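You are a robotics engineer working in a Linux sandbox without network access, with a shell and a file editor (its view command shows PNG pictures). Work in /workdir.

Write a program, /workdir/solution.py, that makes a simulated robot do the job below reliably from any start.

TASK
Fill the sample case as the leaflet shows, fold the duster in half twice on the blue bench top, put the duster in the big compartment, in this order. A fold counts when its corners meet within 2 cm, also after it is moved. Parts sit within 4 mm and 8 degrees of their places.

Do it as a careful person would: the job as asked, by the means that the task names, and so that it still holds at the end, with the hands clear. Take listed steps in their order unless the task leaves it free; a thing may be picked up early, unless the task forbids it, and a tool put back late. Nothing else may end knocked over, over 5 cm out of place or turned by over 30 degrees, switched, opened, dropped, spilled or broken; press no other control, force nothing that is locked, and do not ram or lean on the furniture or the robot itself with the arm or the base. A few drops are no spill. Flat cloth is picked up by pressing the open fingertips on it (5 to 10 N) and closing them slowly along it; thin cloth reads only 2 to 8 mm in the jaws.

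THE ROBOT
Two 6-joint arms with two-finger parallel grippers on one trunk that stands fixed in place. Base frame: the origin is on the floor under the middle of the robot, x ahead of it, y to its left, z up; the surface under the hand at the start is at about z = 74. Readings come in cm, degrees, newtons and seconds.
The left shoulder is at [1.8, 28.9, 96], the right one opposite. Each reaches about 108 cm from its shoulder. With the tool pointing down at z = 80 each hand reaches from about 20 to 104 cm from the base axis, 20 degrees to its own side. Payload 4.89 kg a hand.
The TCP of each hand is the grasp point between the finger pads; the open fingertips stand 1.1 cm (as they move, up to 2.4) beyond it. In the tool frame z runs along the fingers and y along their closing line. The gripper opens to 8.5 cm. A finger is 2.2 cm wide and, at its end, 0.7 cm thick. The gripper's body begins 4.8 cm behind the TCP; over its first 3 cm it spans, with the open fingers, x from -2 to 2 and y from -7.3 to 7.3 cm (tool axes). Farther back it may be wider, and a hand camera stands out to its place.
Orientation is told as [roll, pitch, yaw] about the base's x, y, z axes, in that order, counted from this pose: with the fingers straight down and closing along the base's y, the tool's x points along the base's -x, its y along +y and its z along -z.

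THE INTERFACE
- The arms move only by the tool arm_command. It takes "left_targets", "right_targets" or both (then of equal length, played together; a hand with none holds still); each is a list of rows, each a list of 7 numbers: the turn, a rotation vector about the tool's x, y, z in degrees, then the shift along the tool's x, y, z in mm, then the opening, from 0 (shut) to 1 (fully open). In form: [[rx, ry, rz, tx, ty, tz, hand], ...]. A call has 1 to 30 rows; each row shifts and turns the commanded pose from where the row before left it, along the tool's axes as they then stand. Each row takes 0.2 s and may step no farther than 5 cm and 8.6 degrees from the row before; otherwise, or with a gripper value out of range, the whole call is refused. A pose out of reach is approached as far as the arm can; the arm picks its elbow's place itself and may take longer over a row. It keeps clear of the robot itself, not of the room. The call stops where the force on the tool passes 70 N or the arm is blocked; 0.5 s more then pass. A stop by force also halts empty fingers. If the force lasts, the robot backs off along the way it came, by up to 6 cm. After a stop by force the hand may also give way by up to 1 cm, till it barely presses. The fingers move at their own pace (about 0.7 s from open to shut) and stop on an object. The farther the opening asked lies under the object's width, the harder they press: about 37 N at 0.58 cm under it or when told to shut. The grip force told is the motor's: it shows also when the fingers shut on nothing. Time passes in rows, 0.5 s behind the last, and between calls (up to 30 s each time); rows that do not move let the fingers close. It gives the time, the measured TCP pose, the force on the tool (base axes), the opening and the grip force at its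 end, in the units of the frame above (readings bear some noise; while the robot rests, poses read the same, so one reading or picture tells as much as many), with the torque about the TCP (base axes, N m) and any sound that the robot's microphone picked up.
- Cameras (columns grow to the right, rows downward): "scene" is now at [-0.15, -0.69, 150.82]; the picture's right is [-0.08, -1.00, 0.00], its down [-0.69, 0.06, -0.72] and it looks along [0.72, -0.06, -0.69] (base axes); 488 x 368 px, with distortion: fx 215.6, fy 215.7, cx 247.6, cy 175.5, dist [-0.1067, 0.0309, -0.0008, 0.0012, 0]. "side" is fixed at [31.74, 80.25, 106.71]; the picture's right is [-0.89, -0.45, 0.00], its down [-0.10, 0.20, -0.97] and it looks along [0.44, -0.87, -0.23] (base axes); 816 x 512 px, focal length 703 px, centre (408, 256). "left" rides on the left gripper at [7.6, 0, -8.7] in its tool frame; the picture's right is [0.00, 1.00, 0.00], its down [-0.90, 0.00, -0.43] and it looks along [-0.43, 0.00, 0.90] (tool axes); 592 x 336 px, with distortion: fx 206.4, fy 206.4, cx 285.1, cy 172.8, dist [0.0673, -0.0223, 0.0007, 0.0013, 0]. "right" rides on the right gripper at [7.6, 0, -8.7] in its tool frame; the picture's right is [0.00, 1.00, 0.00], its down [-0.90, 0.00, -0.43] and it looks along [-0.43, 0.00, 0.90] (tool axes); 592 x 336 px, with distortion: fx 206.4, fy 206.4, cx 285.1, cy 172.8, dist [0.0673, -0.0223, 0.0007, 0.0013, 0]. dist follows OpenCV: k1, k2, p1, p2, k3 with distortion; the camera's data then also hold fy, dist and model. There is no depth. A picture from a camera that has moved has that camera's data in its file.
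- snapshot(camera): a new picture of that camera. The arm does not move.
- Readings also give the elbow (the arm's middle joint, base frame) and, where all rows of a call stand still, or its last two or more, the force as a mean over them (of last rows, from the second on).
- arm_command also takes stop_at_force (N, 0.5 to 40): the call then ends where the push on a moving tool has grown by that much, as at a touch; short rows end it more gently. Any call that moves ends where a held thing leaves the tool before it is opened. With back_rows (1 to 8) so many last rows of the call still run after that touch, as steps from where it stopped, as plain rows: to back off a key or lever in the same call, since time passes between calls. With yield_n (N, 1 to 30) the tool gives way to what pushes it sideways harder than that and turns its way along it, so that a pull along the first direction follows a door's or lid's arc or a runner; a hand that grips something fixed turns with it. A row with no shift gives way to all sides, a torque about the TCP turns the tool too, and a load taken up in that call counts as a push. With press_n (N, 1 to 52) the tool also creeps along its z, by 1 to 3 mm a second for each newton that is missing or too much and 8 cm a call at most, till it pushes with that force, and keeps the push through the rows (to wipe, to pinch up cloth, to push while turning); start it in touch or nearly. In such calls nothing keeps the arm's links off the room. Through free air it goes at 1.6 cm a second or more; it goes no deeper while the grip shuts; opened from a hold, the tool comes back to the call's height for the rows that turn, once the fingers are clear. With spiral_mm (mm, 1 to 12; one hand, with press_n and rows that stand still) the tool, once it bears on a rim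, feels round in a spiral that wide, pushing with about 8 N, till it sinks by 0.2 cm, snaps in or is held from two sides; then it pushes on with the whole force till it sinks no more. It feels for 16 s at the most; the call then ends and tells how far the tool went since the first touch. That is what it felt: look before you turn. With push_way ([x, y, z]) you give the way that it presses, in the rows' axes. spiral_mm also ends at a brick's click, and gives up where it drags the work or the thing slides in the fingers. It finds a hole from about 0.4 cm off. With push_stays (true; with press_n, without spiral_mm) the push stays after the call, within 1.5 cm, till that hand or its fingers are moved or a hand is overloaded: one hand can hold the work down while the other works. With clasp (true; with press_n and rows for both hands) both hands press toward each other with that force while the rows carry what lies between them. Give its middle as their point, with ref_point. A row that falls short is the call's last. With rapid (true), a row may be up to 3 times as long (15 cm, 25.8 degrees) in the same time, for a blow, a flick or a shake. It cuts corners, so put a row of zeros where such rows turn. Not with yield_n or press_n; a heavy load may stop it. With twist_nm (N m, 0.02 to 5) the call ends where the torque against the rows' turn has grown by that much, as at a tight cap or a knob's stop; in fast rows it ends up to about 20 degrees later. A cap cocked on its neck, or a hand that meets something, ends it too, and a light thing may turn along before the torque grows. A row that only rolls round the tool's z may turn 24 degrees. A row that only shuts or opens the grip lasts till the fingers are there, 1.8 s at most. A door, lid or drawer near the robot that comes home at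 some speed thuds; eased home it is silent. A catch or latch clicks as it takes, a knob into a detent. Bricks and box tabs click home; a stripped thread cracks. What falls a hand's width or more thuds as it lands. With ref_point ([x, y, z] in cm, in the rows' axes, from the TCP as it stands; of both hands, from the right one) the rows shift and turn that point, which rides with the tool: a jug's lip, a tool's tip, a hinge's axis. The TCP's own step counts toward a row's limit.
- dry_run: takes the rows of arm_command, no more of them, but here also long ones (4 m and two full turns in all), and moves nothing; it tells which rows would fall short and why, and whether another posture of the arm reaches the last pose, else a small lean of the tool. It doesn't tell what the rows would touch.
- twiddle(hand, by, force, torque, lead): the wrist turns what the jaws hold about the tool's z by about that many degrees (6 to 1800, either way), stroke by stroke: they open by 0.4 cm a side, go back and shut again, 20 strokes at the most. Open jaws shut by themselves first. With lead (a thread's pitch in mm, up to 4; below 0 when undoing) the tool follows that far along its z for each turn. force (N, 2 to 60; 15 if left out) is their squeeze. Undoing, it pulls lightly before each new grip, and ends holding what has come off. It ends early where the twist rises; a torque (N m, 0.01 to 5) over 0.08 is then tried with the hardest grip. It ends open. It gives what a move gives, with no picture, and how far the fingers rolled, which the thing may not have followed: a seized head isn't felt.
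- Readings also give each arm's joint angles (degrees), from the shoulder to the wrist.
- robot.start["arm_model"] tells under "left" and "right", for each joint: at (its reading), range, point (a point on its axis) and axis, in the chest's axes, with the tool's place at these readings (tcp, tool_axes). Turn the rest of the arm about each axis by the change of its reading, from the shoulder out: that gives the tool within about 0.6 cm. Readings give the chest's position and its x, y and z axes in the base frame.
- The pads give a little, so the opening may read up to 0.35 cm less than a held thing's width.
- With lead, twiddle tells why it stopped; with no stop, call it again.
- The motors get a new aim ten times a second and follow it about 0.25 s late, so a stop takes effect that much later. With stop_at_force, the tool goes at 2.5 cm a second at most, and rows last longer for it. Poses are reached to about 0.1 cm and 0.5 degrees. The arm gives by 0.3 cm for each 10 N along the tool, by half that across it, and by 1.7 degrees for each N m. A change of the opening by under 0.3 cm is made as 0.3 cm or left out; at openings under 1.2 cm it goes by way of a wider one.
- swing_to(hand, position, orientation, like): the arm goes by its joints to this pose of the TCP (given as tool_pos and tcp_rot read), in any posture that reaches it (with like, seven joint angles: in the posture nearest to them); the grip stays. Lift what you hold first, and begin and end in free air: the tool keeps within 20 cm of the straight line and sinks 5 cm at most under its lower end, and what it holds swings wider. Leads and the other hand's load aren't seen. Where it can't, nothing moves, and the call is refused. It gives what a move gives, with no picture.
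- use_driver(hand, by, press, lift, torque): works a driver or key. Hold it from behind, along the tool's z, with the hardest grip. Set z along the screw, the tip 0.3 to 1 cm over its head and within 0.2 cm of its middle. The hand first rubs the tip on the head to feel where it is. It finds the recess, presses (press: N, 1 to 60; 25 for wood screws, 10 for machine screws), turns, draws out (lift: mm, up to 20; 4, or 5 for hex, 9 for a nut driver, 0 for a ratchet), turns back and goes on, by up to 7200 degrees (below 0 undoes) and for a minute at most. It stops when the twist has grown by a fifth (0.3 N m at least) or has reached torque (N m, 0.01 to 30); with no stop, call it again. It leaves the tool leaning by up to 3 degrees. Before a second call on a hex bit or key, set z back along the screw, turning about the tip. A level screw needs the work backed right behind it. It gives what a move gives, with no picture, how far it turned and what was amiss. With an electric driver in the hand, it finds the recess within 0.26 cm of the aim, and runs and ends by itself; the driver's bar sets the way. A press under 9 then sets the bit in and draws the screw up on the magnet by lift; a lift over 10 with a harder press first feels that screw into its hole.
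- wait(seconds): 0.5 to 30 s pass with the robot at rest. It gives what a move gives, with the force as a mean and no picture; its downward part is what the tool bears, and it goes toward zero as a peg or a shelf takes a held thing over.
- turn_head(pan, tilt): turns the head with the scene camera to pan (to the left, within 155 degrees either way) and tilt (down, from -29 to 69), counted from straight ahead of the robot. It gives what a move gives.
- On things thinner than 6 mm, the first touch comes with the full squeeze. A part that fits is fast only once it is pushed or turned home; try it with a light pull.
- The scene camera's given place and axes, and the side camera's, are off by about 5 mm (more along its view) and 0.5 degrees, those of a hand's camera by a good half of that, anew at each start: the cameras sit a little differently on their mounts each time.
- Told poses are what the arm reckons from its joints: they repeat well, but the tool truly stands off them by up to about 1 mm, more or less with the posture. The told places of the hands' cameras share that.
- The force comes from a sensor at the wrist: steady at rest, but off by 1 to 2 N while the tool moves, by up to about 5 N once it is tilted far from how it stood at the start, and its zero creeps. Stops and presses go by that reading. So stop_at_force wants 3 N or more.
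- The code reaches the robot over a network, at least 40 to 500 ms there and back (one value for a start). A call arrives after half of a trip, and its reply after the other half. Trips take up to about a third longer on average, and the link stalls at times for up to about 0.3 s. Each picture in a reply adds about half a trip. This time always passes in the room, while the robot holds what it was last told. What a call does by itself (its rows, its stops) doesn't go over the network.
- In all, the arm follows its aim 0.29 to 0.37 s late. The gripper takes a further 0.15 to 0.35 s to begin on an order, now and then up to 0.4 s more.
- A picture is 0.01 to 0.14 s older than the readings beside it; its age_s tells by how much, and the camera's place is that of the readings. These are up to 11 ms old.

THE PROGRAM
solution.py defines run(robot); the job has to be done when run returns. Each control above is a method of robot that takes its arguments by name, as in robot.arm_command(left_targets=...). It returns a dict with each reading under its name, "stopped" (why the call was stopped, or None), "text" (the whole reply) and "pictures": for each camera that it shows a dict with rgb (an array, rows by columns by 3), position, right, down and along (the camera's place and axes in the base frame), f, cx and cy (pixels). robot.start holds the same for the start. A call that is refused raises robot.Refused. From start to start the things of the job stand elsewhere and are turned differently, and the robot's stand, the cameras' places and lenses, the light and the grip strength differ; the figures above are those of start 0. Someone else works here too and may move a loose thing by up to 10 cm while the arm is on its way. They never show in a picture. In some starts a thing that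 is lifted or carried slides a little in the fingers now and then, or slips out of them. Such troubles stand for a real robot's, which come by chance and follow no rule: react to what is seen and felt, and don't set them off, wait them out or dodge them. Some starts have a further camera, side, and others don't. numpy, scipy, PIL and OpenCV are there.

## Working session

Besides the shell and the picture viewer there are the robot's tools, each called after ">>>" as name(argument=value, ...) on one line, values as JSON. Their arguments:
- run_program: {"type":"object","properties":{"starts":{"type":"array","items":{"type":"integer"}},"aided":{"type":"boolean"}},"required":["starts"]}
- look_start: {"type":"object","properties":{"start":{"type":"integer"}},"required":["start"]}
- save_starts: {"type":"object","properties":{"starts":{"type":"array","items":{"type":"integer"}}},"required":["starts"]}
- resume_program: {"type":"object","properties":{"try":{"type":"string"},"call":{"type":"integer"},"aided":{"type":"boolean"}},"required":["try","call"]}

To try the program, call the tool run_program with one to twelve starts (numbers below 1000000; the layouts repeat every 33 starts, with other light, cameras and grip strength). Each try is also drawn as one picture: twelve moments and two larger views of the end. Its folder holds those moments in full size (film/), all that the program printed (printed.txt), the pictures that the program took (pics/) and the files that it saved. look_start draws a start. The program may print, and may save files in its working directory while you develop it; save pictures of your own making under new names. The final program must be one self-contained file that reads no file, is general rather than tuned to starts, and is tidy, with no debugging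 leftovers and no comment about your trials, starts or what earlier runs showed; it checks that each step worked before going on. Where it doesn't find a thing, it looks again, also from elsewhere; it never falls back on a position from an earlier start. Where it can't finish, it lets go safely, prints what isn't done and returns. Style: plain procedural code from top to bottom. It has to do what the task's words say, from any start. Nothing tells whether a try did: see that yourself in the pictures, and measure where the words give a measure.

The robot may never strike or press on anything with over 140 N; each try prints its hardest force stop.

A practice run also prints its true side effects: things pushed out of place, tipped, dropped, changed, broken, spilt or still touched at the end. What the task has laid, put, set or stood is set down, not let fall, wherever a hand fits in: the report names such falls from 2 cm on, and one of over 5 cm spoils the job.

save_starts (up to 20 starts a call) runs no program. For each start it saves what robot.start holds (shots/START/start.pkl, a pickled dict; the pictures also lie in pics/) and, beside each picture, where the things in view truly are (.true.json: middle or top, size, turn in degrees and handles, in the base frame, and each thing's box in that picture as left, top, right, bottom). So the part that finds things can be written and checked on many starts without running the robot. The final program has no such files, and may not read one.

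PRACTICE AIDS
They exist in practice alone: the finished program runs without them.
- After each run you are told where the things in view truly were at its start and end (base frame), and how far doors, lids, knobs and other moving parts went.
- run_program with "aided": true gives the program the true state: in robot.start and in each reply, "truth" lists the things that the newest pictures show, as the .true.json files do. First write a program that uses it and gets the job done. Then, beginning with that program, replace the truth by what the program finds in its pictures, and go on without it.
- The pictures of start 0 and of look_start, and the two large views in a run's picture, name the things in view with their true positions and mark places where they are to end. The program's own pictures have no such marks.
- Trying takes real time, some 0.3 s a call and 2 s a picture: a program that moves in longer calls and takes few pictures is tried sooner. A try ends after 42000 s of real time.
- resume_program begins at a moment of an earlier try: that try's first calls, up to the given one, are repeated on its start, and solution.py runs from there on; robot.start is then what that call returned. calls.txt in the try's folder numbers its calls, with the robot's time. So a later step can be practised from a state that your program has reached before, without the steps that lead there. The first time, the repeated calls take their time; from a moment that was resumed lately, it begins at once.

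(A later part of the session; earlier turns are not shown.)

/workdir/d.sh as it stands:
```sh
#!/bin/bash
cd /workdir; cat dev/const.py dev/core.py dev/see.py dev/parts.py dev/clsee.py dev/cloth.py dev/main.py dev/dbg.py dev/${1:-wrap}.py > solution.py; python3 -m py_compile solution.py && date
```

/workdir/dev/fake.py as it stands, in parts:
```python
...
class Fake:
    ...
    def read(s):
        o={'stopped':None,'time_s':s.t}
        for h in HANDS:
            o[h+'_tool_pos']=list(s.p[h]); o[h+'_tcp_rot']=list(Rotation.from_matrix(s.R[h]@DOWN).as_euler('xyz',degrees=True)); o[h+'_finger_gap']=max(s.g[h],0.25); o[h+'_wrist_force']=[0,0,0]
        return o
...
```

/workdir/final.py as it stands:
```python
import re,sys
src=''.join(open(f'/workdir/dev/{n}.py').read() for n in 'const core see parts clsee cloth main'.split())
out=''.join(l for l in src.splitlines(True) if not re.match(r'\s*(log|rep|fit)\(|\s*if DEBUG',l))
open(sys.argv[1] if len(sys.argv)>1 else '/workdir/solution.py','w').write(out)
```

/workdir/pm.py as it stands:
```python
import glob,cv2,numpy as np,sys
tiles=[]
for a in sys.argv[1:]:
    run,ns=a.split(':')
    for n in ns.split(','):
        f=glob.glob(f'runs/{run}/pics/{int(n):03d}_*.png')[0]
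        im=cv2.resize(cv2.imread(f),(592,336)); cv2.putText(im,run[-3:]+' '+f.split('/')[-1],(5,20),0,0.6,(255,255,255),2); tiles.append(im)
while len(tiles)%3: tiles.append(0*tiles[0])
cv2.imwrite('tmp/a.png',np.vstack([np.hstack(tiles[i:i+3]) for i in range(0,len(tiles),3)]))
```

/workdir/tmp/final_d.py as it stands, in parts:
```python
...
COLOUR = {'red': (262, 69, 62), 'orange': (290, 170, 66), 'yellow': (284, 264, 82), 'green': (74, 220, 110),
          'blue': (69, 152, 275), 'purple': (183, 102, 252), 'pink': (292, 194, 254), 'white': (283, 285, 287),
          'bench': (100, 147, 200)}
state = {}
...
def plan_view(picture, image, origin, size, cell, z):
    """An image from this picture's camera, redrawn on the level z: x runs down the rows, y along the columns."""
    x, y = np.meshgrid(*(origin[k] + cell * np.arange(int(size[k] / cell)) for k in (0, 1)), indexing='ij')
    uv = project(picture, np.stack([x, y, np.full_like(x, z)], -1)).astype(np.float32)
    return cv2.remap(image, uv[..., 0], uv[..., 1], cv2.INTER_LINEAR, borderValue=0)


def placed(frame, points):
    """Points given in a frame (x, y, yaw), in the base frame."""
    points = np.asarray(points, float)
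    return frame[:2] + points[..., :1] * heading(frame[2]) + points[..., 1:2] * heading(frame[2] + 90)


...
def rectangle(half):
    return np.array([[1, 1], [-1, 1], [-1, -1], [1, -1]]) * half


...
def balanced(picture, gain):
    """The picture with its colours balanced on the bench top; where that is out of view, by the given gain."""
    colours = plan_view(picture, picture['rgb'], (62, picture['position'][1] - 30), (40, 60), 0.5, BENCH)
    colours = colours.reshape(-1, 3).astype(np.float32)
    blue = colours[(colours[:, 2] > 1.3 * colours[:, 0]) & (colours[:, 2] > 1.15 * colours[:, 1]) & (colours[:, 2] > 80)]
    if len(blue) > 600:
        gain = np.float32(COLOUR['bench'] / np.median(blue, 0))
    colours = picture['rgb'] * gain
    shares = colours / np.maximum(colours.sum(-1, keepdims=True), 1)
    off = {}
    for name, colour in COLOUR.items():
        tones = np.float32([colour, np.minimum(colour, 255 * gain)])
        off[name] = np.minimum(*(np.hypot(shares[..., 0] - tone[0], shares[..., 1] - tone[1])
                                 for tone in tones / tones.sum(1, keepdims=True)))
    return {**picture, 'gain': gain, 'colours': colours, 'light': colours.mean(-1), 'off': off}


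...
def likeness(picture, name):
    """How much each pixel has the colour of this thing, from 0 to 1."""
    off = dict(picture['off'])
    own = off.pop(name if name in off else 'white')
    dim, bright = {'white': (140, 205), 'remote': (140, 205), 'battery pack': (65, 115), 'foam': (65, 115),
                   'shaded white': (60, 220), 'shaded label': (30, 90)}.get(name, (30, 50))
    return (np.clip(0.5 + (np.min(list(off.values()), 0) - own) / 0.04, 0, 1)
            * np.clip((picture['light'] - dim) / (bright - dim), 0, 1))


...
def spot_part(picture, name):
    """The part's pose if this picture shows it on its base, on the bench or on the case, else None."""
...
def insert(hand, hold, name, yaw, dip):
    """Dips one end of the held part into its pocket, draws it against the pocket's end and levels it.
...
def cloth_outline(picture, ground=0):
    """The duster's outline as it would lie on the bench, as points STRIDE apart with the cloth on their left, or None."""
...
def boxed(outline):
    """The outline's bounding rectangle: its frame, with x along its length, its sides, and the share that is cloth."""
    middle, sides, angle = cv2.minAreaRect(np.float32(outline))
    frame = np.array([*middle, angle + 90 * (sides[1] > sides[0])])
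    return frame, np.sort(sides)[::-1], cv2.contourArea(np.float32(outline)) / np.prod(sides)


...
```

```bash
cd /workdir && python3 final.py && cat runs/032_start345/log.txt; cat runs/032_start345/printed.txt; tail -32 runs/032_start345/calls.txt | tr '\n' ';'; ls runs/032_start345/pics | grep png | tr '\n' ' '
```

```text
   spot case [78.66, 2.37, 3.07] 0.75 1.0
calibrate right 3 [78.68, 2.37, 3.02] [-0.07, -0.08, 0.1, -0.02, 0.09, 0.04] 1.0
   TRUE {'centre': [66.8, 12.2, 75.3], 'size': [1.2, 8.0, 1.5], 'yaw': -177.0, 'tilt': 0, 'foot_top_z': [74.5, 76.0]}
   TRUE {'centre': [68.0, -23.4, 74.6], 'size': [1.2, 8.0, 1.5], 'yaw': 180.0, 'tilt': 90, 'foot_top_z': [74.0, 75.2]}
   TRUE {'centre': [77.2, -23.3, 74.8], 'size': [1.2, 8.0, 1.5], 'yaw': -96.0, 'tilt': 0, 'foot_top_z': [74.0, 75.5]}
   TRUE {'centre': [74.2, -41.6, 74.8], 'size': [1.2, 8.0, 1.5], 'yaw': -96.0, 'tilt': 0, 'foot_top_z': [74.0, 75.5]}
   TRUE {'centre': [90.5, -46.7, 74.8], 'size': [1.2, 8.0, 1.5], 'yaw': -141.0, 'tilt': 0, 'foot_top_z': [74.0, 75.5]}
   TRUE {'centre': [103.3, -38.8, 74.8], 'size': [1.2, 8.0, 1.5], 'yaw': -12.0, 'tilt': 0, 'foot_top_z': [74.0, 75.5]}
   TRUE {'centre': [73.2, -34.4, 74.8], 'size': [1.2, 8.0, 1.5], 'yaw': 122.0, 'tilt': 0, 'foot_top_z': [74.0, 75.5]}
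   TRUE {'centre': [64.3, -38.7, 74.8], 'size': [1.2, 8.0, 1.5], 'yaw': -168.0, 'tilt': 0, 'foot_top_z': [74.0, 75.5]}
roll right 360.17 [67.94, -23.21, 74.0, 90.17, 0.01]
   seen [67.75, -23.38, 73.99, 89.96, 0.0] for [67.94, -23.21, 74.0, 90.17, 0.01] {}
   touch 0.02
   gap 7.64
result None
   TRUE {'centre': [66.8, 12.2, 75.3], 'size': [1.2, 8.0, 1.5], 'yaw': -177.0, 'tilt': 0, 'foot_top_z': [74.5, 76.0]}
   TRUE {'centre': [67.9, -23.5, 74.6], 'size': [1.2, 8.0, 1.5], 'yaw': 180.0, 'tilt': 90, 'foot_top_z': [74.0, 75.2]}
   TRUE {'centre': [77.2, -23.3, 74.8], 'size': [1.2, 8.0, 1.5], 'yaw': -96.0, 'tilt': 0, 'foot_top_z': [74.0, 75.5]}
   TRUE {'centre': [74.2, -41.6, 74.8], 'size': [1.2, 8.0, 1.5], 'yaw': -96.0, 'tilt': 0, 'foot_top_z': [74.0, 75.5]}
   TRUE {'centre': [90.5, -46.7, 74.8], 'size': [1.2, 8.0, 1.5], 'yaw': -141.0, 'tilt': 0, 'foot_top_z': [74.0, 75.5]}
   TRUE {'centre': [103.3, -38.8, 74.8], 'size': [1.2, 8.0, 1.5], 'yaw': -12.0, 'tilt': 0, 'foot_top_z': [74.0, 75.5]}
   TRUE {'centre': [73.2, -34.4, 74.8], 'size': [1.2, 8.0, 1.5], 'yaw': 122.0, 'tilt': 0, 'foot_top_z': [74.0, 75.5]}
   TRUE {'centre': [64.3, -38.7, 74.8], 'size': [1.2, 8.0, 1.5], 'yaw': -168.0, 'tilt': 0, 'foot_top_z': [74.0, 75.5]}
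   seen [67.74, -23.4, 73.97, 89.15, 0.0] for [67.94, -23.21, 74.0, 90.17, 0.01] {}
   touch -0.01
   gap 7.64
result None
   TRUE {'centre': [66.8, 12.2, 75.3], 'size': [1.2, 8.0, 1.5], 'yaw': -177.0, 'tilt': 0, 'foot_top_z': [74.5, 76.0]}
   TRUE {'centre': [67.9, -23.4, 74.6], 'size': [1.2, 8.0, 1.5], 'yaw': 180.0, 'tilt': 90, 'foot_top_z': [74.0, 75.2]}
   TRUE {'centre': [77.2, -23.3, 74.8], 'size': [1.2, 8.0, 1.5], 'yaw': -96.0, 'tilt': 0, 'foot_top_z': [74.0, 75.5]}
   TRUE {'centre': [74.2, -41.6, 74.8], 'size': [1.2, 8.0, 1.5], 'yaw': -96.0, 'tilt': 0, 'foot_top_z': [74.0, 75.5]}
   TRUE {'centre': [90.5, -46.7, 74.8], 'size': [1.2, 8.0, 1.5], 'yaw': -141.0, 'tilt': 0, 'foot_top_z': [74.0, 75.5]}
   TRUE {'centre': [103.3, -38.8, 74.8], 'size': [1.2, 8.0, 1.5], 'yaw': -12.0, 'tilt': 0, 'foot_top_z': [74.0, 75.5]}
   TRUE {'centre': [73.2, -34.4, 74.8], 'size': [1.2, 8.0, 1.5], 'yaw': 122.0, 'tilt': 0, 'foot_top_z': [74.0, 75.5]}
   TRUE {'centre': [64.3, -38.7, 74.8], 'size': [1.2, 8.0, 1.5], 'yaw': -168.0, 'tilt': 0, 'foot_top_z': [74.0, 75.5]}
185 317.8 s arm_command;186 319.2 s arm_command;187 320.2 s arm_command;188 324.0 s arm_command;189 326.4 s arm_command;190 326.6 s snapshot;191 330.8 s arm_command;192 330.9 s snapshot;193 333.9 s arm_command;194 334.1 s snapshot;195 337.0 s arm_command;196 337.2 s snapshot;197 340.8 s arm_command;198 341.0 s snapshot;199 342.4 s arm_command;200 344.4 s arm_command;201 345.9 s arm_command;202 346.8 s arm_command;203 349.0 s arm_command;204 350.1 s arm_command;205 351.1 s arm_command;206 351.3 s snapshot;207 354.5 s arm_command;208 354.6 s snapshot;209 356.0 s arm_command;210 358.0 s arm_command;211 359.5 s arm_command;212 360.5 s arm_command;213 362.5 s arm_command;214 363.9 s arm_command;215 364.9 s arm_command;216 365.1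 s snapshot;227_right.png 229_right.png 231_right.png 234_right.png 236_right.png 244_right.png 246_right.png 255_right.png 
```

```bash
cd /workdir && awk 'NR>=44 && NR<=172 {d=$2-p; p=$2; printf "%s:%s%.1f ", $1, ($4=="snapshot"?"SNAP ":""), d; if ($4=="snapshot") printf "\n"}' runs/031_start345/calls.txt; echo; grep -h "   gap" runs/*/log.txt | awk '{print $2}' | sort -n | uniq -c | awk '{printf "%s:%s ", $2, $1}'; python3 pm.py 031_start345:1202,1222,1230,1231,1240,1261,1269,1270,1279,1289,1302,1304
```

```text
44:76.6 45:3.3 46:2.3 47:SNAP 0.2 
48:3.3 49:SNAP 0.1 
50:1.4 51:2.2 52:1.0 53:1.6 54:1.0 55:3.4 56:SNAP 0.1 
57:1.6 58:1.3 59:1.0 60:1.4 61:SNAP 0.1 
62:1.5 63:1.2 64:1.1 65:1.4 66:SNAP 0.1 
67:1.5 68:1.3 69:1.0 70:1.4 71:SNAP 0.1 
72:1.4 73:1.3 74:1.0 75:3.4 76:1.6 77:2.3 78:1.3 79:1.0 80:2.4 81:SNAP 0.2 
82:4.0 83:SNAP 0.2 
84:1.4 85:1.6 86:1.2 87:2.5 88:SNAP 0.1 
89:3.2 90:SNAP 0.2 
91:4.5 92:SNAP 0.1 
93:1.5 94:2.0 95:1.2 96:3.6 97:SNAP 0.2 
98:4.3 99:SNAP 0.2 
100:5.9 101:SNAP 0.2 
102:1.4 103:2.0 104:1.2 105:3.6 106:SNAP 0.2 
107:4.4 108:SNAP 0.2 
109:6.0 110:SNAP 0.2 
111:1.4 112:2.1 113:1.1 114:3.6 115:SNAP 0.2 
116:3.9 117:SNAP 0.2 
118:5.8 119:SNAP 0.2 
120:1.3 121:2.0 122:1.3 123:1.0 124:2.2 125:2.6 126:1.0 127:3.8 128:SNAP 0.2 
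129:4.7 130:SNAP 0.2 
131:1.3 132:2.0 133:1.6 134:1.0 135:1.4 136:1.4 137:1.0 138:3.6 139:SNAP 0.2 
140:4.4 141:SNAP 0.2 
142:1.4 143:2.0 144:1.5 145:1.0 146:1.4 147:1.0 148:3.4 149:1.6 150:2.1 151:1.4 152:1.0 153:3.8 154:SNAP 0.2 
155:1.6 156:2.0 157:1.6 158:1.0 159:2.1 160:1.4 161:1.0 162:3.8 163:SNAP 0.2 
164:4.0 165:SNAP 0.2 
166:1.4 167:2.1 168:1.5 169:1.2 170:1.6 171:1.6 172:1.0 
0.0:27 0.36:1 0.44:1 0.53:2 0.57:5 0.61:10 0.63:3 0.67:7 0.71:10 0.76:4 0.8:8 0.84:5 0.88:6 0.92:3 0.97:4 1.01:1 1.03:1 1.07:1 1.12:1 1.15:230 1.16:178 1.17:44 1.2:1 1.21:1 1.25:1 1.47:4 1.48:2 1.49:2 1.57:1 1.6:1 1.68:3 1.73:1 2.21:1 2.99:23 3.0:108 3.01:10 3.39:24 3.4:36 3.41:10 3.43:1 3.48:1 3.64:1 4.99:2 5.0:3 7.64:3 7.66:1 7.68:1 7.72:1 7.73:5 7.99:3 8.0:7 8.01:2 8.03:2 8.04:2 
```

View /workdir/tmp/a.png

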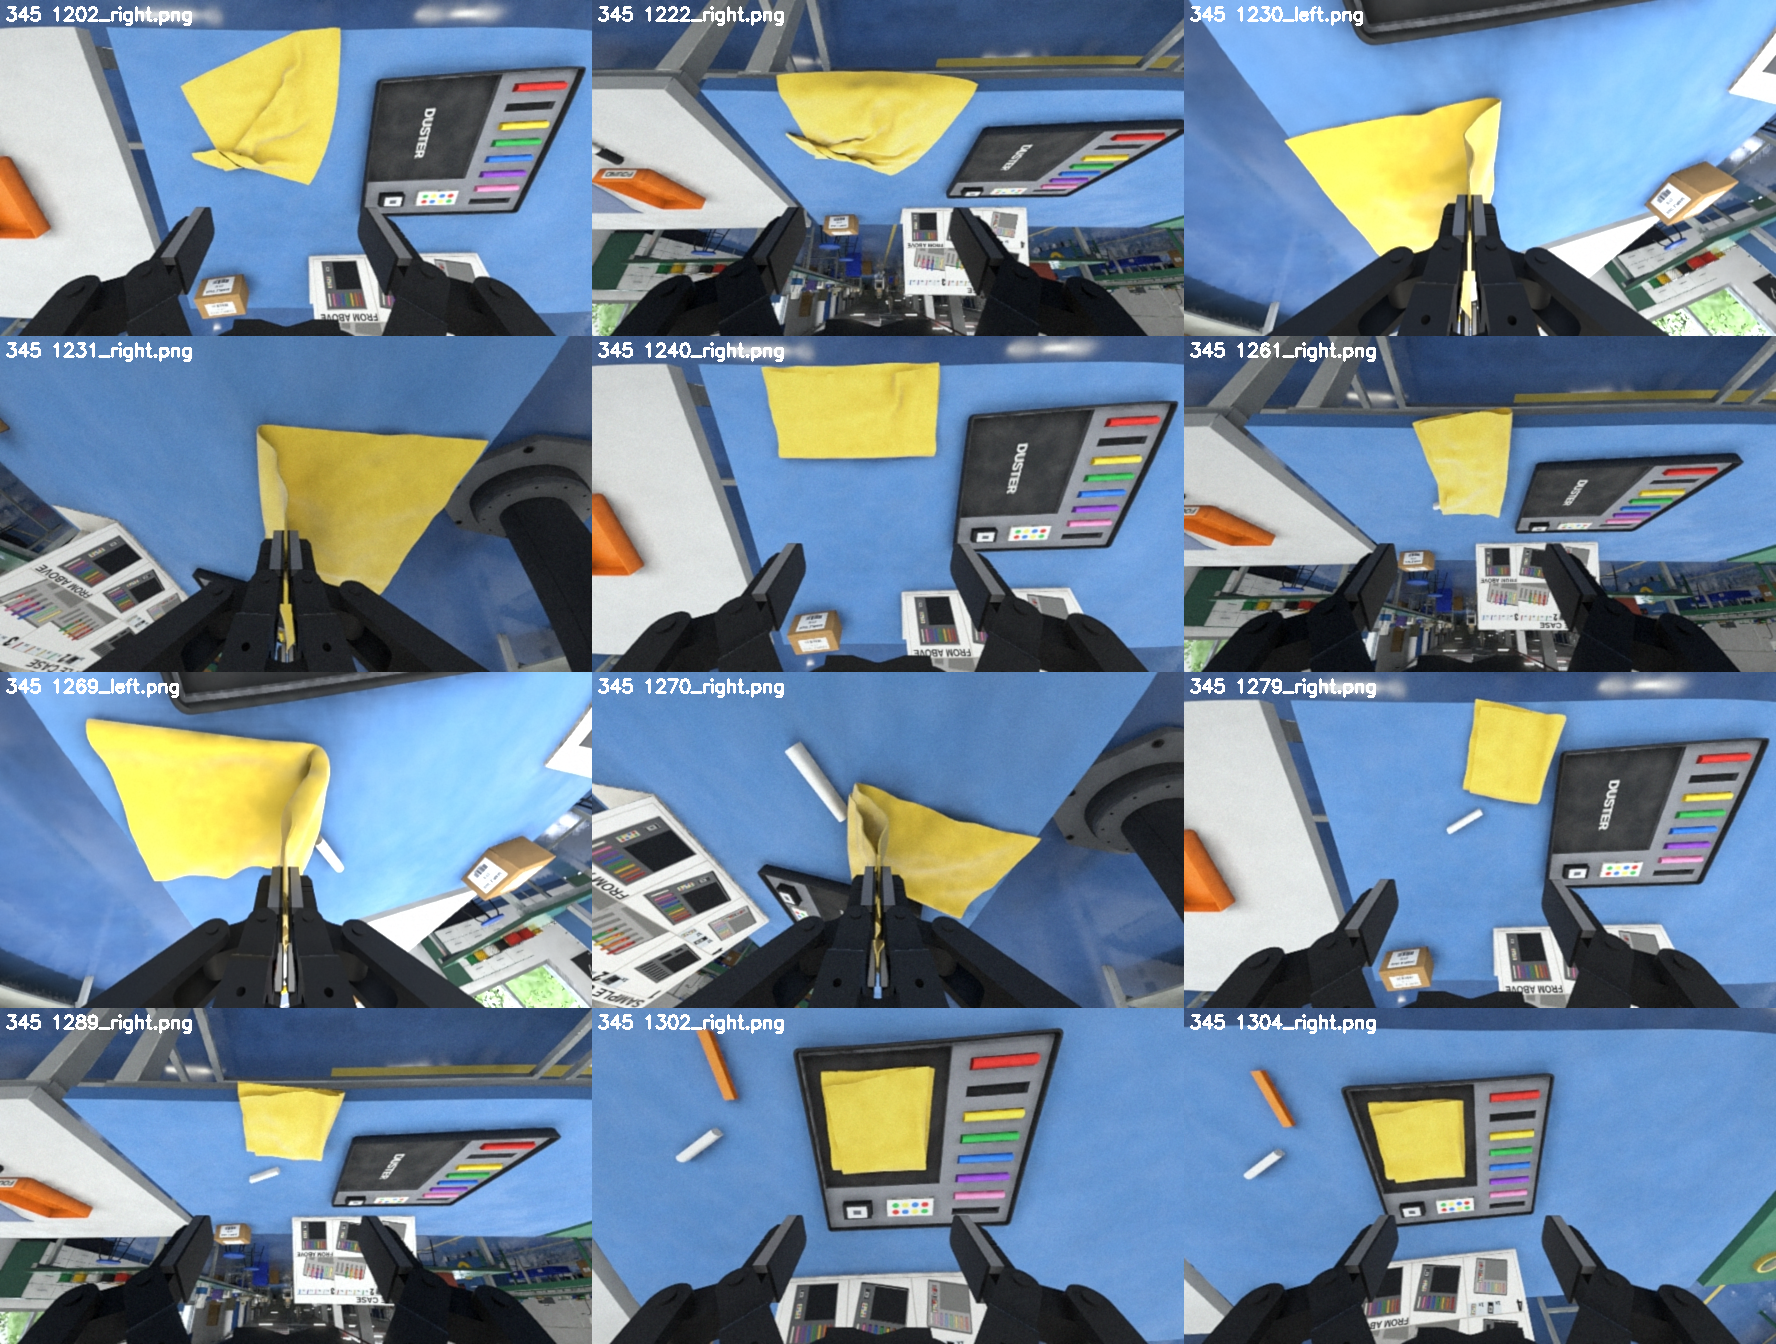

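```bash
cd /workdir && python3 - <<'EOF'
p='dev/see.py'; s=open(p).read()
old="""    for name, colour in COLOUR.items():
        tones = np.float32([colour, np.minimum(colour, 255 * gain)])
"""
new="""    for name, colour in COLOUR.items():
        # In a bright picture colours are clipped, but only white is clipped in all three channels.
        exposure = 1.0 if name == 'white' else min(1.0, 0.86 * (255 * gain / colour).max())
        tones = np.float32([colour, np.minimum(exposure * np.array(colour), 255 * gain)])
"""
assert old in s; s=s.replace(old,new)
old="""    return (np.clip(0.5 + (np.min(list(off.values()), 0) - own) / 0.04, 0, 1)
            * np.clip((picture['light'] - dim) / (bright - dim), 0, 1))
"""
new="""    bright = min(bright, 250 * picture['gain'].mean())
    return (np.clip(0.5 + (np.min(list(off.values()), 0) - own) / 0.04, 0, 1)
            * np.clip((picture['light'] - dim) / max(bright - dim, 10), 0, 1))
"""
assert old in s; s=s.replace(old,new)
open(p,'w').write(s)
EOF
python3 final.py tmp/final_e.py && cat > dev/t53.py <<'EOF'
import glob, json, sys, cv2, numpy as np
sys.path.insert(0,'/workdir/tmp')
import final_d as A, final_e as B
def load(S,f):
    d=json.load(open(f[:-4]+'.json'))
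    p={k:(np.array(v,float) if isinstance(v,list) else v) for k,v in d.items()}
    p['rgb']=cv2.imread(f)[...,::-1].copy()
    p=S.balanced(p,np.ones(3,np.float32)); p['shown']=np.ones_like(p['rgb'][...,0]); return p
for S in (A,B): S.state.update(case=np.array([78.8,2.3,3.0]),vain=[],seated=set())
for n in (350,389,395,412,414,421,438,848,865,867,874,888,902,919,1097,1099,1105,1120):
    f=f'runs/031_start345/pics/{n}_left.png'
    r=[]
    for S in (A,B):
        p=load(S,f); r.append({name:np.round(q[[0,1,3]],1).tolist() for name in S.PARTS for q in [S.spot_part(p,name)] if q is not None and name in ('white','pink','remote','battery pack')})
    print(n,np.round(p['gain'],2),'\n   old',r[0],'\n   new',r[1])
EOF
python3 dev/t53.py
```

```text
350 [0.73 0.75 0.78] 
   old {'pink': [73.1, -34.5, 32.3]} 
   new {'pink': [73.1, -34.5, 32.3], 'white': [64.1, -38.7, 102.1]}
389 [0.7  0.71 0.78] 
   old {} 
   new {'pink': [66.1, -21.7, 90.0], 'white': [64.3, -38.9, 102.2], 'battery pack': [92.0, -33.4, 80.0]}
395 [0.75 0.76 0.78] 
   old {} 
   new {'pink': [66.1, -21.8, 89.9], 'white': [64.3, -38.9, 102.4], 'battery pack': [92.2, -33.4, 80.2]}
412 [0.68 0.7  0.78] 
   old {} 
   new {'battery pack': [90.9, -32.6, 79.8]}
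414 [0.71 0.73 0.78] 
   old {} 
   new {'white': [64.3, -38.6, 101.9]}
421 [0.69 0.7  0.78] 
   old {} 
   new {'white': [64.3, -38.6, 101.9]}
438 [0.69 0.71 0.78] 
   old {} 
   new {'battery pack': [91.0, -32.7, 78.1]}
848 [0.77 0.79 0.79] 
   old {'pink': [66.1, -21.8, 89.9], 'white': [64.3, -38.9, 102.3]} 
   new {'pink': [66.1, -21.8, 89.9], 'white': [64.3, -38.9, 102.3]}
865 [0.68 0.7  0.79] 
   old {} 
   new {'pink': [86.2, 13.3, 93.0], 'remote': [88.3, 2.2, 93.1]}
867 [0.72 0.74 0.78] 
   old {} 
   new {'white': [64.4, -38.6, 102.2]}
874 [0.68 0.7  0.78] 
   old {} 
   new {'white': [64.4, -38.6, 102.1]}
888 [0.94 0.97 0.94] 
   old {} 
   new {}
902 [0.92 0.95 0.93] 
   old {} 
   new {}
919 [0.71 0.72 0.78] 
   old {'pink': [85.7, 13.4, 91.1]} 
   new {'pink': [86.5, 13.0, 94.3], 'battery pack': [88.5, -6.8, 90.7]}
1097 [0.74 0.75 0.78] 
   old {'pink': [85.9, 13.1, 93.6]} 
   new {'pink': [86.5, 13.0, 92.3], 'battery pack': [88.5, -6.7, 93.6]}
1099 [0.68 0.7  0.78] 
   old {} 
   new {'white': [64.3, -38.6, 102.0]}
1105 [0.69 0.71 0.78] 
   old {} 
   new {'white': [64.4, -38.6, 102.2]}
1120 [0.92 0.94 0.92] 
   old {} 
   new {}
```

```bash
cd /workdir && cat > dev/t54.py <<'EOF'
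import glob, json, sys, cv2, numpy as np, pickle
sys.path.insert(0,'/workdir/tmp')
import final_d as A, final_e as B
def raw(f):
    d=json.load(open(f[:-4]+'.json'))
    p={k:(np.array(v,float) if isinstance(v,list) else v) for k,v in d.items()}
    p['rgb']=cv2.imread(f)[...,::-1].copy(); return p
def gain(p):
    c=A.plan_view(p,p['rgb'],(62,p['position'][1]-30),(40,60),0.5,74.).reshape(-1,3).astype(np.float32)
    b=c[(c[:,2]>1.3*c[:,0])&(c[:,2]>1.15*c[:,1])&(c[:,2]>80)]
    return float(np.mean(np.array(A.COLOUR['bench'])/np.median(b,0))) if len(b)>600 else np.nan
G={}
for run in sorted(glob.glob('runs/02[45]_*')+glob.glob('runs/03[01]_*')):
    s=run[5:]
    for cam in ('left','right','scene'):
        fs=sorted(glob.glob(f'{run}/pics/*_{cam}.png'))[:40]
        g={f:gain(raw(f)) for f in fs}; G.update(g)
        s+=' %s %.2f-%.2f'%(cam[0],np.nanmin(list(g.values())),np.nanmax(list(g.values())))
    print(s)
pickle.dump(G,open('tmp/gains.pkl','wb'))
EOF
python3 dev/t54.py
```

```text
024_start300 l 0.91-1.22 r 0.97-1.27 s 1.00-1.20
024_start301 l 0.91-1.13 r 0.97-1.21 s 0.95-1.18
024_start302 l 1.00-1.18 r 0.92-1.29 s 0.96-1.20
024_start303 l 0.94-1.20 r 0.88-1.12 s 0.94-1.20
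024_start304 l 0.95-1.19 r 0.91-1.15 s 1.12-1.25
024_start305 l 0.94-1.23 r 1.02-1.33 s 1.02-1.27
024_start306 l 0.96-1.19 r 1.03-1.35 s 1.07-1.27
024_start307 l 1.00-1.28 r 0.87-1.08 s 0.93-1.25
024_start308 l 1.04-1.18 r 1.07-1.32 s 0.98-1.20
024_start309 l 1.06-1.38 r 1.00-1.32 s 1.04-1.29
024_start310 l 0.88-1.09 r 0.85-1.11 s 0.94-1.29
024_start311 l 0.88-1.17 r 0.86-1.23 s 1.21-1.56
025_start312 l 1.06-1.24 r 0.95-1.23 s 1.06-1.29
025_start313 l 0.99-1.19 r 0.96-1.21 s 0.97-1.10
025_start314 l 1.00-1.29 r 0.97-1.18 s 1.13-1.37
025_start315 l 0.78-0.99 r 0.87-1.13 s 0.91-1.13
025_start316 l 0.88-1.11 r 0.84-1.05 s 0.90-1.17
025_start317 l 0.98-1.27 r 0.90-1.23 s 1.03-1.16
025_start318 l 0.97-1.19 r 0.94-1.26 s 1.05-1.26
025_start319 l 0.88-1.05 r 0.88-1.10 s 0.98-1.26
025_start320 l 1.04-1.26 r 0.91-1.32 s 1.06-1.27
025_start321 l 0.96-1.16 r 0.82-1.09 s 0.97-1.19
025_start322 l 0.86-1.12 r 0.93-1.39 s 0.88-1.17
025_start323 l 0.93-1.20 r 0.85-1.14 s 0.97-1.29
030_start324 l 0.92-1.17 r 0.92-1.36 s 0.86-1.12
030_start325 l 0.93-1.16 r 0.97-1.30 s 0.98-1.26
030_start326 l 1.08-1.26 r 0.95-1.19 s 1.02-1.27
030_start327 l 0.87-1.19 r 0.89-1.28 s 0.96-1.34
030_start328 l 1.25-1.36 r 0.95-1.16 s 1.03-1.28
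030_start329 l 1.02-1.23 r 0.86-1.13 s 0.96-1.23
030_start330 l 0.78-1.05 r 0.87-1.24 s 0.77-1.12
030_start331 l 0.95-1.12 r 0.96-1.27 s 0.88-1.08
030_start332 l 0.75-0.98 r 0.87-1.22 s 0.86-1.07
030_start333 l 0.87-1.09 r 0.79-1.00 s 0.99-1.36
030_start334 l 0.90-1.13 r 0.91-1.12 s 1.05-1.45
030_start335 l 0.91-1.12 r 0.89-1.26 s 0.99-1.26
031_start327 l 0.84-1.20 r 0.89-1.14 s 0.96-1.34
031_start336 l 0.80-1.01 r 0.81-1.04 s 0.87-1.17
031_start337 l 0.78-0.93 r 0.78-0.97 s 0.85-1.12
031_start338 l 0.95-1.23 r 0.86-1.17 s 0.92-1.20
031_start339 l 0.86-1.14 r 0.98-1.36 s 0.87-1.08
031_start340 l 0.97-1.10 r 0.97-1.23 s 0.88-1.16
031_start341 l 0.90-1.14 r 0.83-1.16 s 0.88-1.10
031_start342 l 0.89-1.13 r 0.78-1.05 s 0.88-1.21
031_start343 l 0.98-1.22 r 0.90-1.19 s 1.00-1.19
031_start344 l 1.01-1.20 r 0.95-1.37 s 0.99-1.14
031_start345 l 0.72-0.95 r 0.87-1.06 s 0.81-1.10
031_start346 l 0.95-1.27 r 0.83-1.11 s 0.98-1.10
```

```bash
cd /workdir && cat > dev/t55.py <<'EOF'
import glob, json, sys, pickle, cv2, numpy as np
sys.path.insert(0,'/workdir/tmp')
import final_e as S
def load(f):
    d=json.load(open(f[:-4]+'.json'))
    p={k:(np.array(v,float) if isinstance(v,list) else v) for k,v in d.items()}
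    p['rgb']=cv2.imread(f)[...,::-1].copy()
    return S.balanced(p,np.ones(3,np.float32))
S.state['front']=58.0
out=pickle.load(open('tmp/outl.pkl','rb'))
for run in sorted(glob.glob('runs/031_*')):
    if run in out: continue
    fs=[f for f in sorted(glob.glob(run+'/pics/*.png'),key=lambda f:int(f.split('/')[-1].split('_')[0])) if 'scene' not in f and 'side' not in f][-26:]
    rec=[]
    for f in fs:
        d=json.load(open(f[:-4]+'.json'))
        if d['position'][2]<100 or d['along'][2]>-0.75: continue
        p=load(f); o=S.cloth_outline(p)
        if o is not None: rec.append((f,o,p['position']))
    out[run]=rec
pickle.dump(out,open('tmp/outl.pkl','wb'))
def steps(o,k=3):
    a,b=(np.roll(o,j,0)-o for j in (-k,k))
    ang=np.degrees(np.arctan2(a[:,0]*b[:,1]-a[:,1]*b[:,0],(a*b).sum(1)))%360
    tips=np.flatnonzero((ang<150)&(ang<=np.min([np.roll(ang,j) for j in range(-3,4)],0)))
    main=tips[np.argsort(ang[tips])[:4]]
    fr,sides,_=S.boxed(o); c=S.placed(fr,S.rectangle(sides/2))
    spread=[]
    for q in c:
        t=o[tips][np.linalg.norm(o[tips]-q,axis=1)<5]
        spread.append(max([0]+[np.linalg.norm(u-v) for u in t for v in t]))
    return 'cav %3d spread %s'%(ang.max()-180,' '.join('%.1f'%x for x in sorted(spread)[::-1][:2]))
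for run,rec in out.items():
    if run[5:8] not in ('024','025','030','031') or '301' in run: continue
    print(run[5:],*['| %4.1f %4.1f %.3f %s'%(*S.boxed(o)[1],S.boxed(o)[2],steps(o)) for f,o,pos in (rec[-5],rec[-4],rec[-2])])
EOF
python3 dev/t55.py
```

```text
024_start300 | 30.2 15.0 0.965 cav  23 spread 0.0 0.0 | 15.2 15.2 0.973 cav  11 spread 0.0 0.0 | 16.0 15.0 0.949 cav  11 spread 0.0 0.0
024_start302 | 30.2 14.9 0.978 cav  11 spread 0.0 0.0 | 15.2 14.9 0.970 cav  11 spread 0.0 0.0 | 16.0 15.4 0.952 cav  11 spread 0.0 0.0
024_start303 | 29.8 14.7 0.981 cav  22 spread 0.0 0.0 | 15.3 15.2 0.952 cav  11 spread 0.0 0.0 | 15.7 15.7 0.948 cav  11 spread 0.0 0.0
024_start304 | 30.1 14.9 0.963 cav  11 spread 0.0 0.0 | 15.4 14.9 0.971 cav  11 spread 1.0 0.0 | 16.4 15.0 0.954 cav  11 spread 1.0 0.0
024_start305 | 29.9 14.8 0.972 cav  11 spread 0.0 0.0 | 15.3 15.2 0.967 cav  11 spread 0.0 0.0 | 16.3 15.8 0.957 cav  11 spread 0.0 0.0
024_start306 | 30.3 14.9 0.955 cav  11 spread 0.0 0.0 | 15.0 15.0 0.969 cav  14 spread 0.0 0.0 | 15.7 15.2 0.964 cav  11 spread 0.0 0.0
024_start307 | 30.2 14.9 0.949 cav  22 spread 0.0 0.0 | 15.1 14.8 0.970 cav  11 spread 0.0 0.0 | 16.0 15.5 0.962 cav  22 spread 0.0 0.0
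024_start308 | 30.1 14.9 0.967 cav  23 spread 0.0 0.0 | 15.1 15.0 0.987 cav  11 spread 0.0 0.0 | 16.1 15.2 0.980 cav  19 spread 0.0 0.0
024_start309 | 29.5 14.8 0.950 cav  21 spread 0.0 0.0 | 15.0 14.8 0.965 cav  12 spread 0.0 0.0 | 15.7 15.6 0.939 cav  11 spread 0.0 0.0
024_start310 | 29.9 14.8 0.970 cav  13 spread 0.0 0.0 | 15.2 15.1 0.961 cav  23 spread 0.0 0.0 | 15.9 15.5 0.960 cav  14 spread 0.0 0.0
024_start311 | 29.9 14.7 0.958 cav  11 spread 0.0 0.0 | 15.1 15.0 0.966 cav  11 spread 0.0 0.0 | 15.9 15.1 0.957 cav  11 spread 0.0 0.0
025_start312 | 30.3 15.0 0.966 cav  18 spread 0.0 0.0 | 15.5 15.2 0.956 cav  23 spread 0.0 0.0 | 15.9 15.3 0.946 cav  19 spread 0.0 0.0
025_start313 | 29.6 14.8 0.975 cav  18 spread 0.0 0.0 | 15.1 15.0 0.966 cav  11 spread 0.0 0.0 | 16.3 15.7 0.956 cav  14 spread 0.0 0.0
025_start314 | 29.8 14.7 0.958 cav  13 spread 0.0 0.0 | 14.9 14.9 0.973 cav  11 spread 0.0 0.0 | 16.5 15.6 0.921 cav  18 spread 0.0 0.0
025_start315 | 29.3 14.5 0.978 cav  18 spread 0.0 0.0 | 14.8 14.8 0.978 cav  22 spread 0.0 0.0 | 16.2 15.5 0.962 cav  11 spread 0.0 0.0
025_start316 | 29.8 14.7 0.964 cav  11 spread 0.0 0.0 | 15.2 14.9 0.960 cav  21 spread 0.0 0.0 | 16.1 14.5 0.935 cav  18 spread 0.0 0.0
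025_start317 | 29.5 14.6 0.983 cav  23 spread 0.0 0.0 | 15.2 15.1 0.957 cav  11 spread 0.0 0.0 | 15.8 15.2 0.944 cav  20 spread 0.0 0.0
025_start318 | 29.9 14.8 0.974 cav  15 spread 0.0 0.0 | 15.0 15.0 0.976 cav  23 spread 0.0 0.0 | 16.0 15.6 0.971 cav  11 spread 0.0 0.0
025_start319 | 29.8 14.8 0.960 cav  22 spread 0.0 0.0 | 15.0 14.9 0.972 cav  11 spread 0.0 0.0 | 16.1 14.8 0.961 cav  12 spread 0.0 0.0
025_start320 | 30.5 15.1 0.960 cav  15 spread 0.0 0.0 | 15.5 15.4 0.972 cav  15 spread 0.0 0.0 | 16.3 16.0 0.957 cav  11 spread 0.0 0.0
025_start321 | 30.1 14.9 0.980 cav  22 spread 0.0 0.0 | 15.4 15.3 0.959 cav  19 spread 0.0 0.0 | 16.2 15.7 0.961 cav  11 spread 0.0 0.0
025_start322 | 30.1 14.8 0.963 cav  11 spread 0.0 0.0 | 15.4 15.0 0.964 cav  11 spread 0.0 0.0 | 15.9 15.7 0.961 cav  11 spread 0.0 0.0
025_start323 | 30.2 14.9 0.944 cav  13 spread 0.0 0.0 | 15.1 15.0 0.960 cav  11 spread 0.0 0.0 | 15.7 15.0 0.953 cav  11 spread 0.0 0.0
030_start324 | 30.0 14.9 0.975 cav  11 spread 0.0 0.0 | 15.5 15.2 0.971 cav  23 spread 0.0 0.0 | 16.3 15.7 0.951 cav  11 spread 0.0 0.0
030_start325 | 29.9 14.6 0.981 cav  11 spread 0.0 0.0 | 15.1 15.1 0.968 cav  11 spread 0.0 0.0 | 15.9 15.1 0.967 cav  14 spread 0.0 0.0
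030_start326 | 30.3 15.1 0.957 cav  11 spread 0.0 0.0 | 15.3 15.2 0.962 cav  11 spread 0.0 0.0 | 16.0 14.8 0.956 cav  23 spread 0.0 0.0
030_start327 | 30.3 15.8 0.929 cav  17 spread 0.0 0.0 | 15.8 15.0 0.961 cav  21 spread 0.0 0.0 | 16.4 15.8 0.925 cav  44 spread 3.0 2.0
030_start328 | 30.1 14.7 0.969 cav  11 spread 0.0 0.0 | 15.4 15.2 0.959 cav  11 spread 0.9 0.0 | 16.2 15.1 0.949 cav   7 spread 0.0 0.0
030_start329 | 30.1 14.8 0.954 cav  22 spread 0.0 0.0 | 15.1 15.0 0.973 cav  11 spread 0.0 0.0 | 16.2 15.0 0.957 cav  12 spread 0.0 0.0
030_start330 | 29.6 14.7 0.979 cav  22 spread 0.0 0.0 | 15.2 15.1 0.966 cav  11 spread 0.0 0.0 | 16.1 15.7 0.957 cav  11 spread 0.0 0.0
030_start331 | 30.2 14.8 0.969 cav  23 spread 0.0 0.0 | 15.1 14.9 0.976 cav  11 spread 0.0 0.0 | 16.0 15.5 0.961 cav  14 spread 0.0 0.0
030_start332 | 29.9 14.9 0.964 cav  13 spread 0.0 0.0 | 15.2 15.0 0.974 cav  15 spread 0.0 0.0 | 15.8 15.5 0.956 cav  15 spread 0.0 0.0
030_start333 | 29.4 14.6 0.979 cav  23 spread 0.0 0.0 | 15.0 15.0 0.963 cav  11 spread 0.0 0.0 | 16.2 14.9 0.949 cav  22 spread 0.0 0.0
030_start334 | 30.1 14.8 0.968 cav  12 spread 0.0 0.0 | 15.2 15.0 0.963 cav  11 spread 0.0 0.0 | 16.2 15.7 0.960 cav  11 spread 0.0 0.0
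030_start335 | 30.0 14.9 0.962 cav  23 spread 0.0 0.0 | 15.3 15.0 0.967 cav  11 spread 0.0 0.0 | 16.1 15.4 0.945 cav  11 spread 0.0 0.0
031_start327 | 30.2 14.9 0.966 cav  11 spread 0.0 0.0 | 15.5 15.4 0.964 cav  13 spread 0.0 0.0 | 15.8 15.7 0.964 cav  16 spread 0.0 0.0
031_start336 | 29.6 14.6 0.965 cav  11 spread 0.0 0.0 | 14.9 14.8 0.974 cav  11 spread 0.0 0.0 | 15.8 15.1 0.959 cav  11 spread 0.0 0.0
031_start337 | 29.4 14.5 0.981 cav  19 spread 0.0 0.0 | 15.1 15.0 0.950 cav  21 spread 0.0 0.0 | 15.9 14.6 0.955 cav  14 spread 1.3 0.0
031_start338 | 30.2 14.8 0.960 cav  23 spread 0.0 0.0 | 15.0 15.0 0.976 cav  19 spread 0.0 0.0 | 16.3 14.9 0.962 cav  11 spread 0.0 0.0
031_start339 | 30.3 14.8 0.954 cav  23 spread 0.0 0.0 | 15.0 14.8 0.964 cav  11 spread 0.0 0.0 | 15.9 14.7 0.968 cav  11 spread 0.0 0.0
031_start340 | 30.4 15.0 0.962 cav  12 spread 0.0 0.0 | 15.3 15.2 0.972 cav  11 spread 0.0 0.0 | 16.1 15.3 0.953 cav  11 spread 0.0 0.0
031_start341 | 29.9 14.7 0.965 cav  11 spread 0.0 0.0 | 15.1 15.0 0.961 cav  11 spread 0.0 0.0 | 15.6 15.2 0.957 cav  16 spread 0.0 0.0
031_start342 | 30.1 15.0 0.967 cav  23 spread 0.0 0.0 | 15.4 15.2 0.971 cav  11 spread 0.0 0.0 | 16.3 15.0 0.941 cav  23 spread 0.0 0.0
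031_start343 | 30.0 15.1 0.941 cav  23 spread 0.0 0.0 | 15.0 15.0 0.979 cav  15 spread 0.0 0.0 | 15.7 15.1 0.963 cav  11 spread 0.0 0.0
031_start344 | 29.9 14.8 0.969 cav  18 spread 0.0 0.0 | 15.2 15.0 0.971 cav  11 spread 0.0 0.0 | 15.8 14.8 0.950 cav  21 spread 0.0 0.0
031_start345 | 30.0 14.9 0.948 cav  14 spread 0.0 0.0 | 15.2 15.1 0.957 cav  14 spread 0.0 0.0 | 16.3 16.0 0.949 cav  46 spread 2.1 0.0
031_start346 | 30.3 15.1 0.965 cav  18 spread 0.0 0.0 | 15.4 15.2 0.964 cav  11 spread 0.0 0.0 | 15.9 15.6 0.942 cav  11 spread 0.0 0.0
```

```bash
cd /workdir && grep -n -A28 "^def relay" dev/parts.py && grep -n -A14 "^def put_in" dev/parts.py && grep -n -A5 "^def cloth_corners" dev/clsee.py && grep -n -A9 "^def level_at" dev/see.py && grep -n hindered dev/{parts,main,see}.py
```

```text
231:def relay(name, part, suits, half=(5.5, 3.6)):
232-    """Brings the part to a bare spot that suits the given test. Returns whether it got there."""
233-    grasp = rough_grasp(name, part)
234-    state['hindered'].discard(name)
235-    if grasp is None:
236-        state['parts'].pop(name, None)
237-        return False
238-    hand, yaw, pitch, roll = grasp
239-    twist = 90 * round(wrap(yaw - part[3], 180) / 90)
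240-    spot = free_spot([part[:2], seat(name)[:2]], lambda spot: grasp_yaws(hand, spot, pitch, twist) and suits(spot), half)
241-    log('   relay', grasp, spot)
242-    hold = None if spot is None else take(hand, name, part, yaw, pitch, roll)
243-    if hold is None:
244-        return False
245-    if roll:
246-        hold = np.array([0, 0, finger_length(gap(hand)) + 0.5]), pitch
247-    set_down(hand, hold, name, np.array([*spot[:3], grasp_yaws(hand, spot, pitch, twist)[0], 0.0]))
248-    if name in state['parts']:
249-        state['parts'][name] = spot
250-    return name in state['parts']
251-
252-
253-def rollers(part, pitches):
254-    """The hands and their yaws that can hold the part by its ends at both of these pitches."""
255-    return [(hand, yaw) for hand in HANDS[::-1] for yaw in grasp_yaws(hand, part, pitches[0], 90)
256-            if yaw in grasp_yaws(hand, part, pitches[1], 90)]
257-
258-
259-def roll_over(hand, name, yaw, pitches, width, height):
391:def put_in(name, part):
392-    """One go at bringing a part to its pocket. Returns whether it sits there."""
393-    log(name, part, '#%d' % state.get('n', 0), state['now']['time_s'])
394-    if name in state['fallen']:
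395-        turn_face_up(name, part)
396-        return False
397-    way = route(name, part) if part[2] < BENCH + 0.3 and name not in state['hindered'] else None
398-    if way is None:
399-        relay(name, part, lambda spot: route(name, spot))
400-        return False
401-    hand, pitch = way
402-    log('   way', way, insertion(hand, name, pitch))
403-    rise = 0.55 - 0.004 * abs(pitch) if name in STICKS else 0.7
404-    hold = take(hand, name, part, grasp_yaws(hand, part, pitch)[0], pitch, rise=rise)
405-    if hold is None:
51:def cloth_corners(outline):
52-    ahead, behind = (np.roll(outline, k, 0) - outline for k in (-10, 10))
53-    angles = np.degrees(np.arctan2(ahead[:, 0] * behind[:, 1] - ahead[:, 1] * behind[:, 0], (ahead * behind).sum(1))) % 360
54-    corners = []
55-    for k in np.flatnonzero((angles < 135) & (angles <= np.min([np.roll(angles, k) for k in range(-6, 7)], 0))):
56-        around = np.roll(outline, -k, 0)
263:def level_at(xy, name):
264-    """The height of what a part at this place lies on."""
265-    uv = within(state['case'], xy)
266-    if (abs(uv) > CASE).any():
267-        return BENCH
268-    sunk = (abs(uv - PLACE['duster']) < COMPARTMENT).all() or np.linalg.norm(uv - PLACE[name]) < 0.5
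269-    return FLOOR if sunk else FOAM
270-
271-
272-def well_placed(picture, middle, half, yaw=0.0):
dev/parts.py:164:        state['hindered'].add(name)
dev/parts.py:222:    twists = (90, 0) if name in state['hindered'] else (0, 15, -15, 30, -30)
dev/parts.py:234:    state['hindered'].discard(name)
dev/parts.py:397:    way = route(name, part) if part[2] < BENCH + 0.3 and name not in state['hindered'] else None
dev/main.py:107:    state.update(robot=robot, stage=0, now=dict(robot.start), case=None, parts={}, seated=set(), hindered=set(),
```

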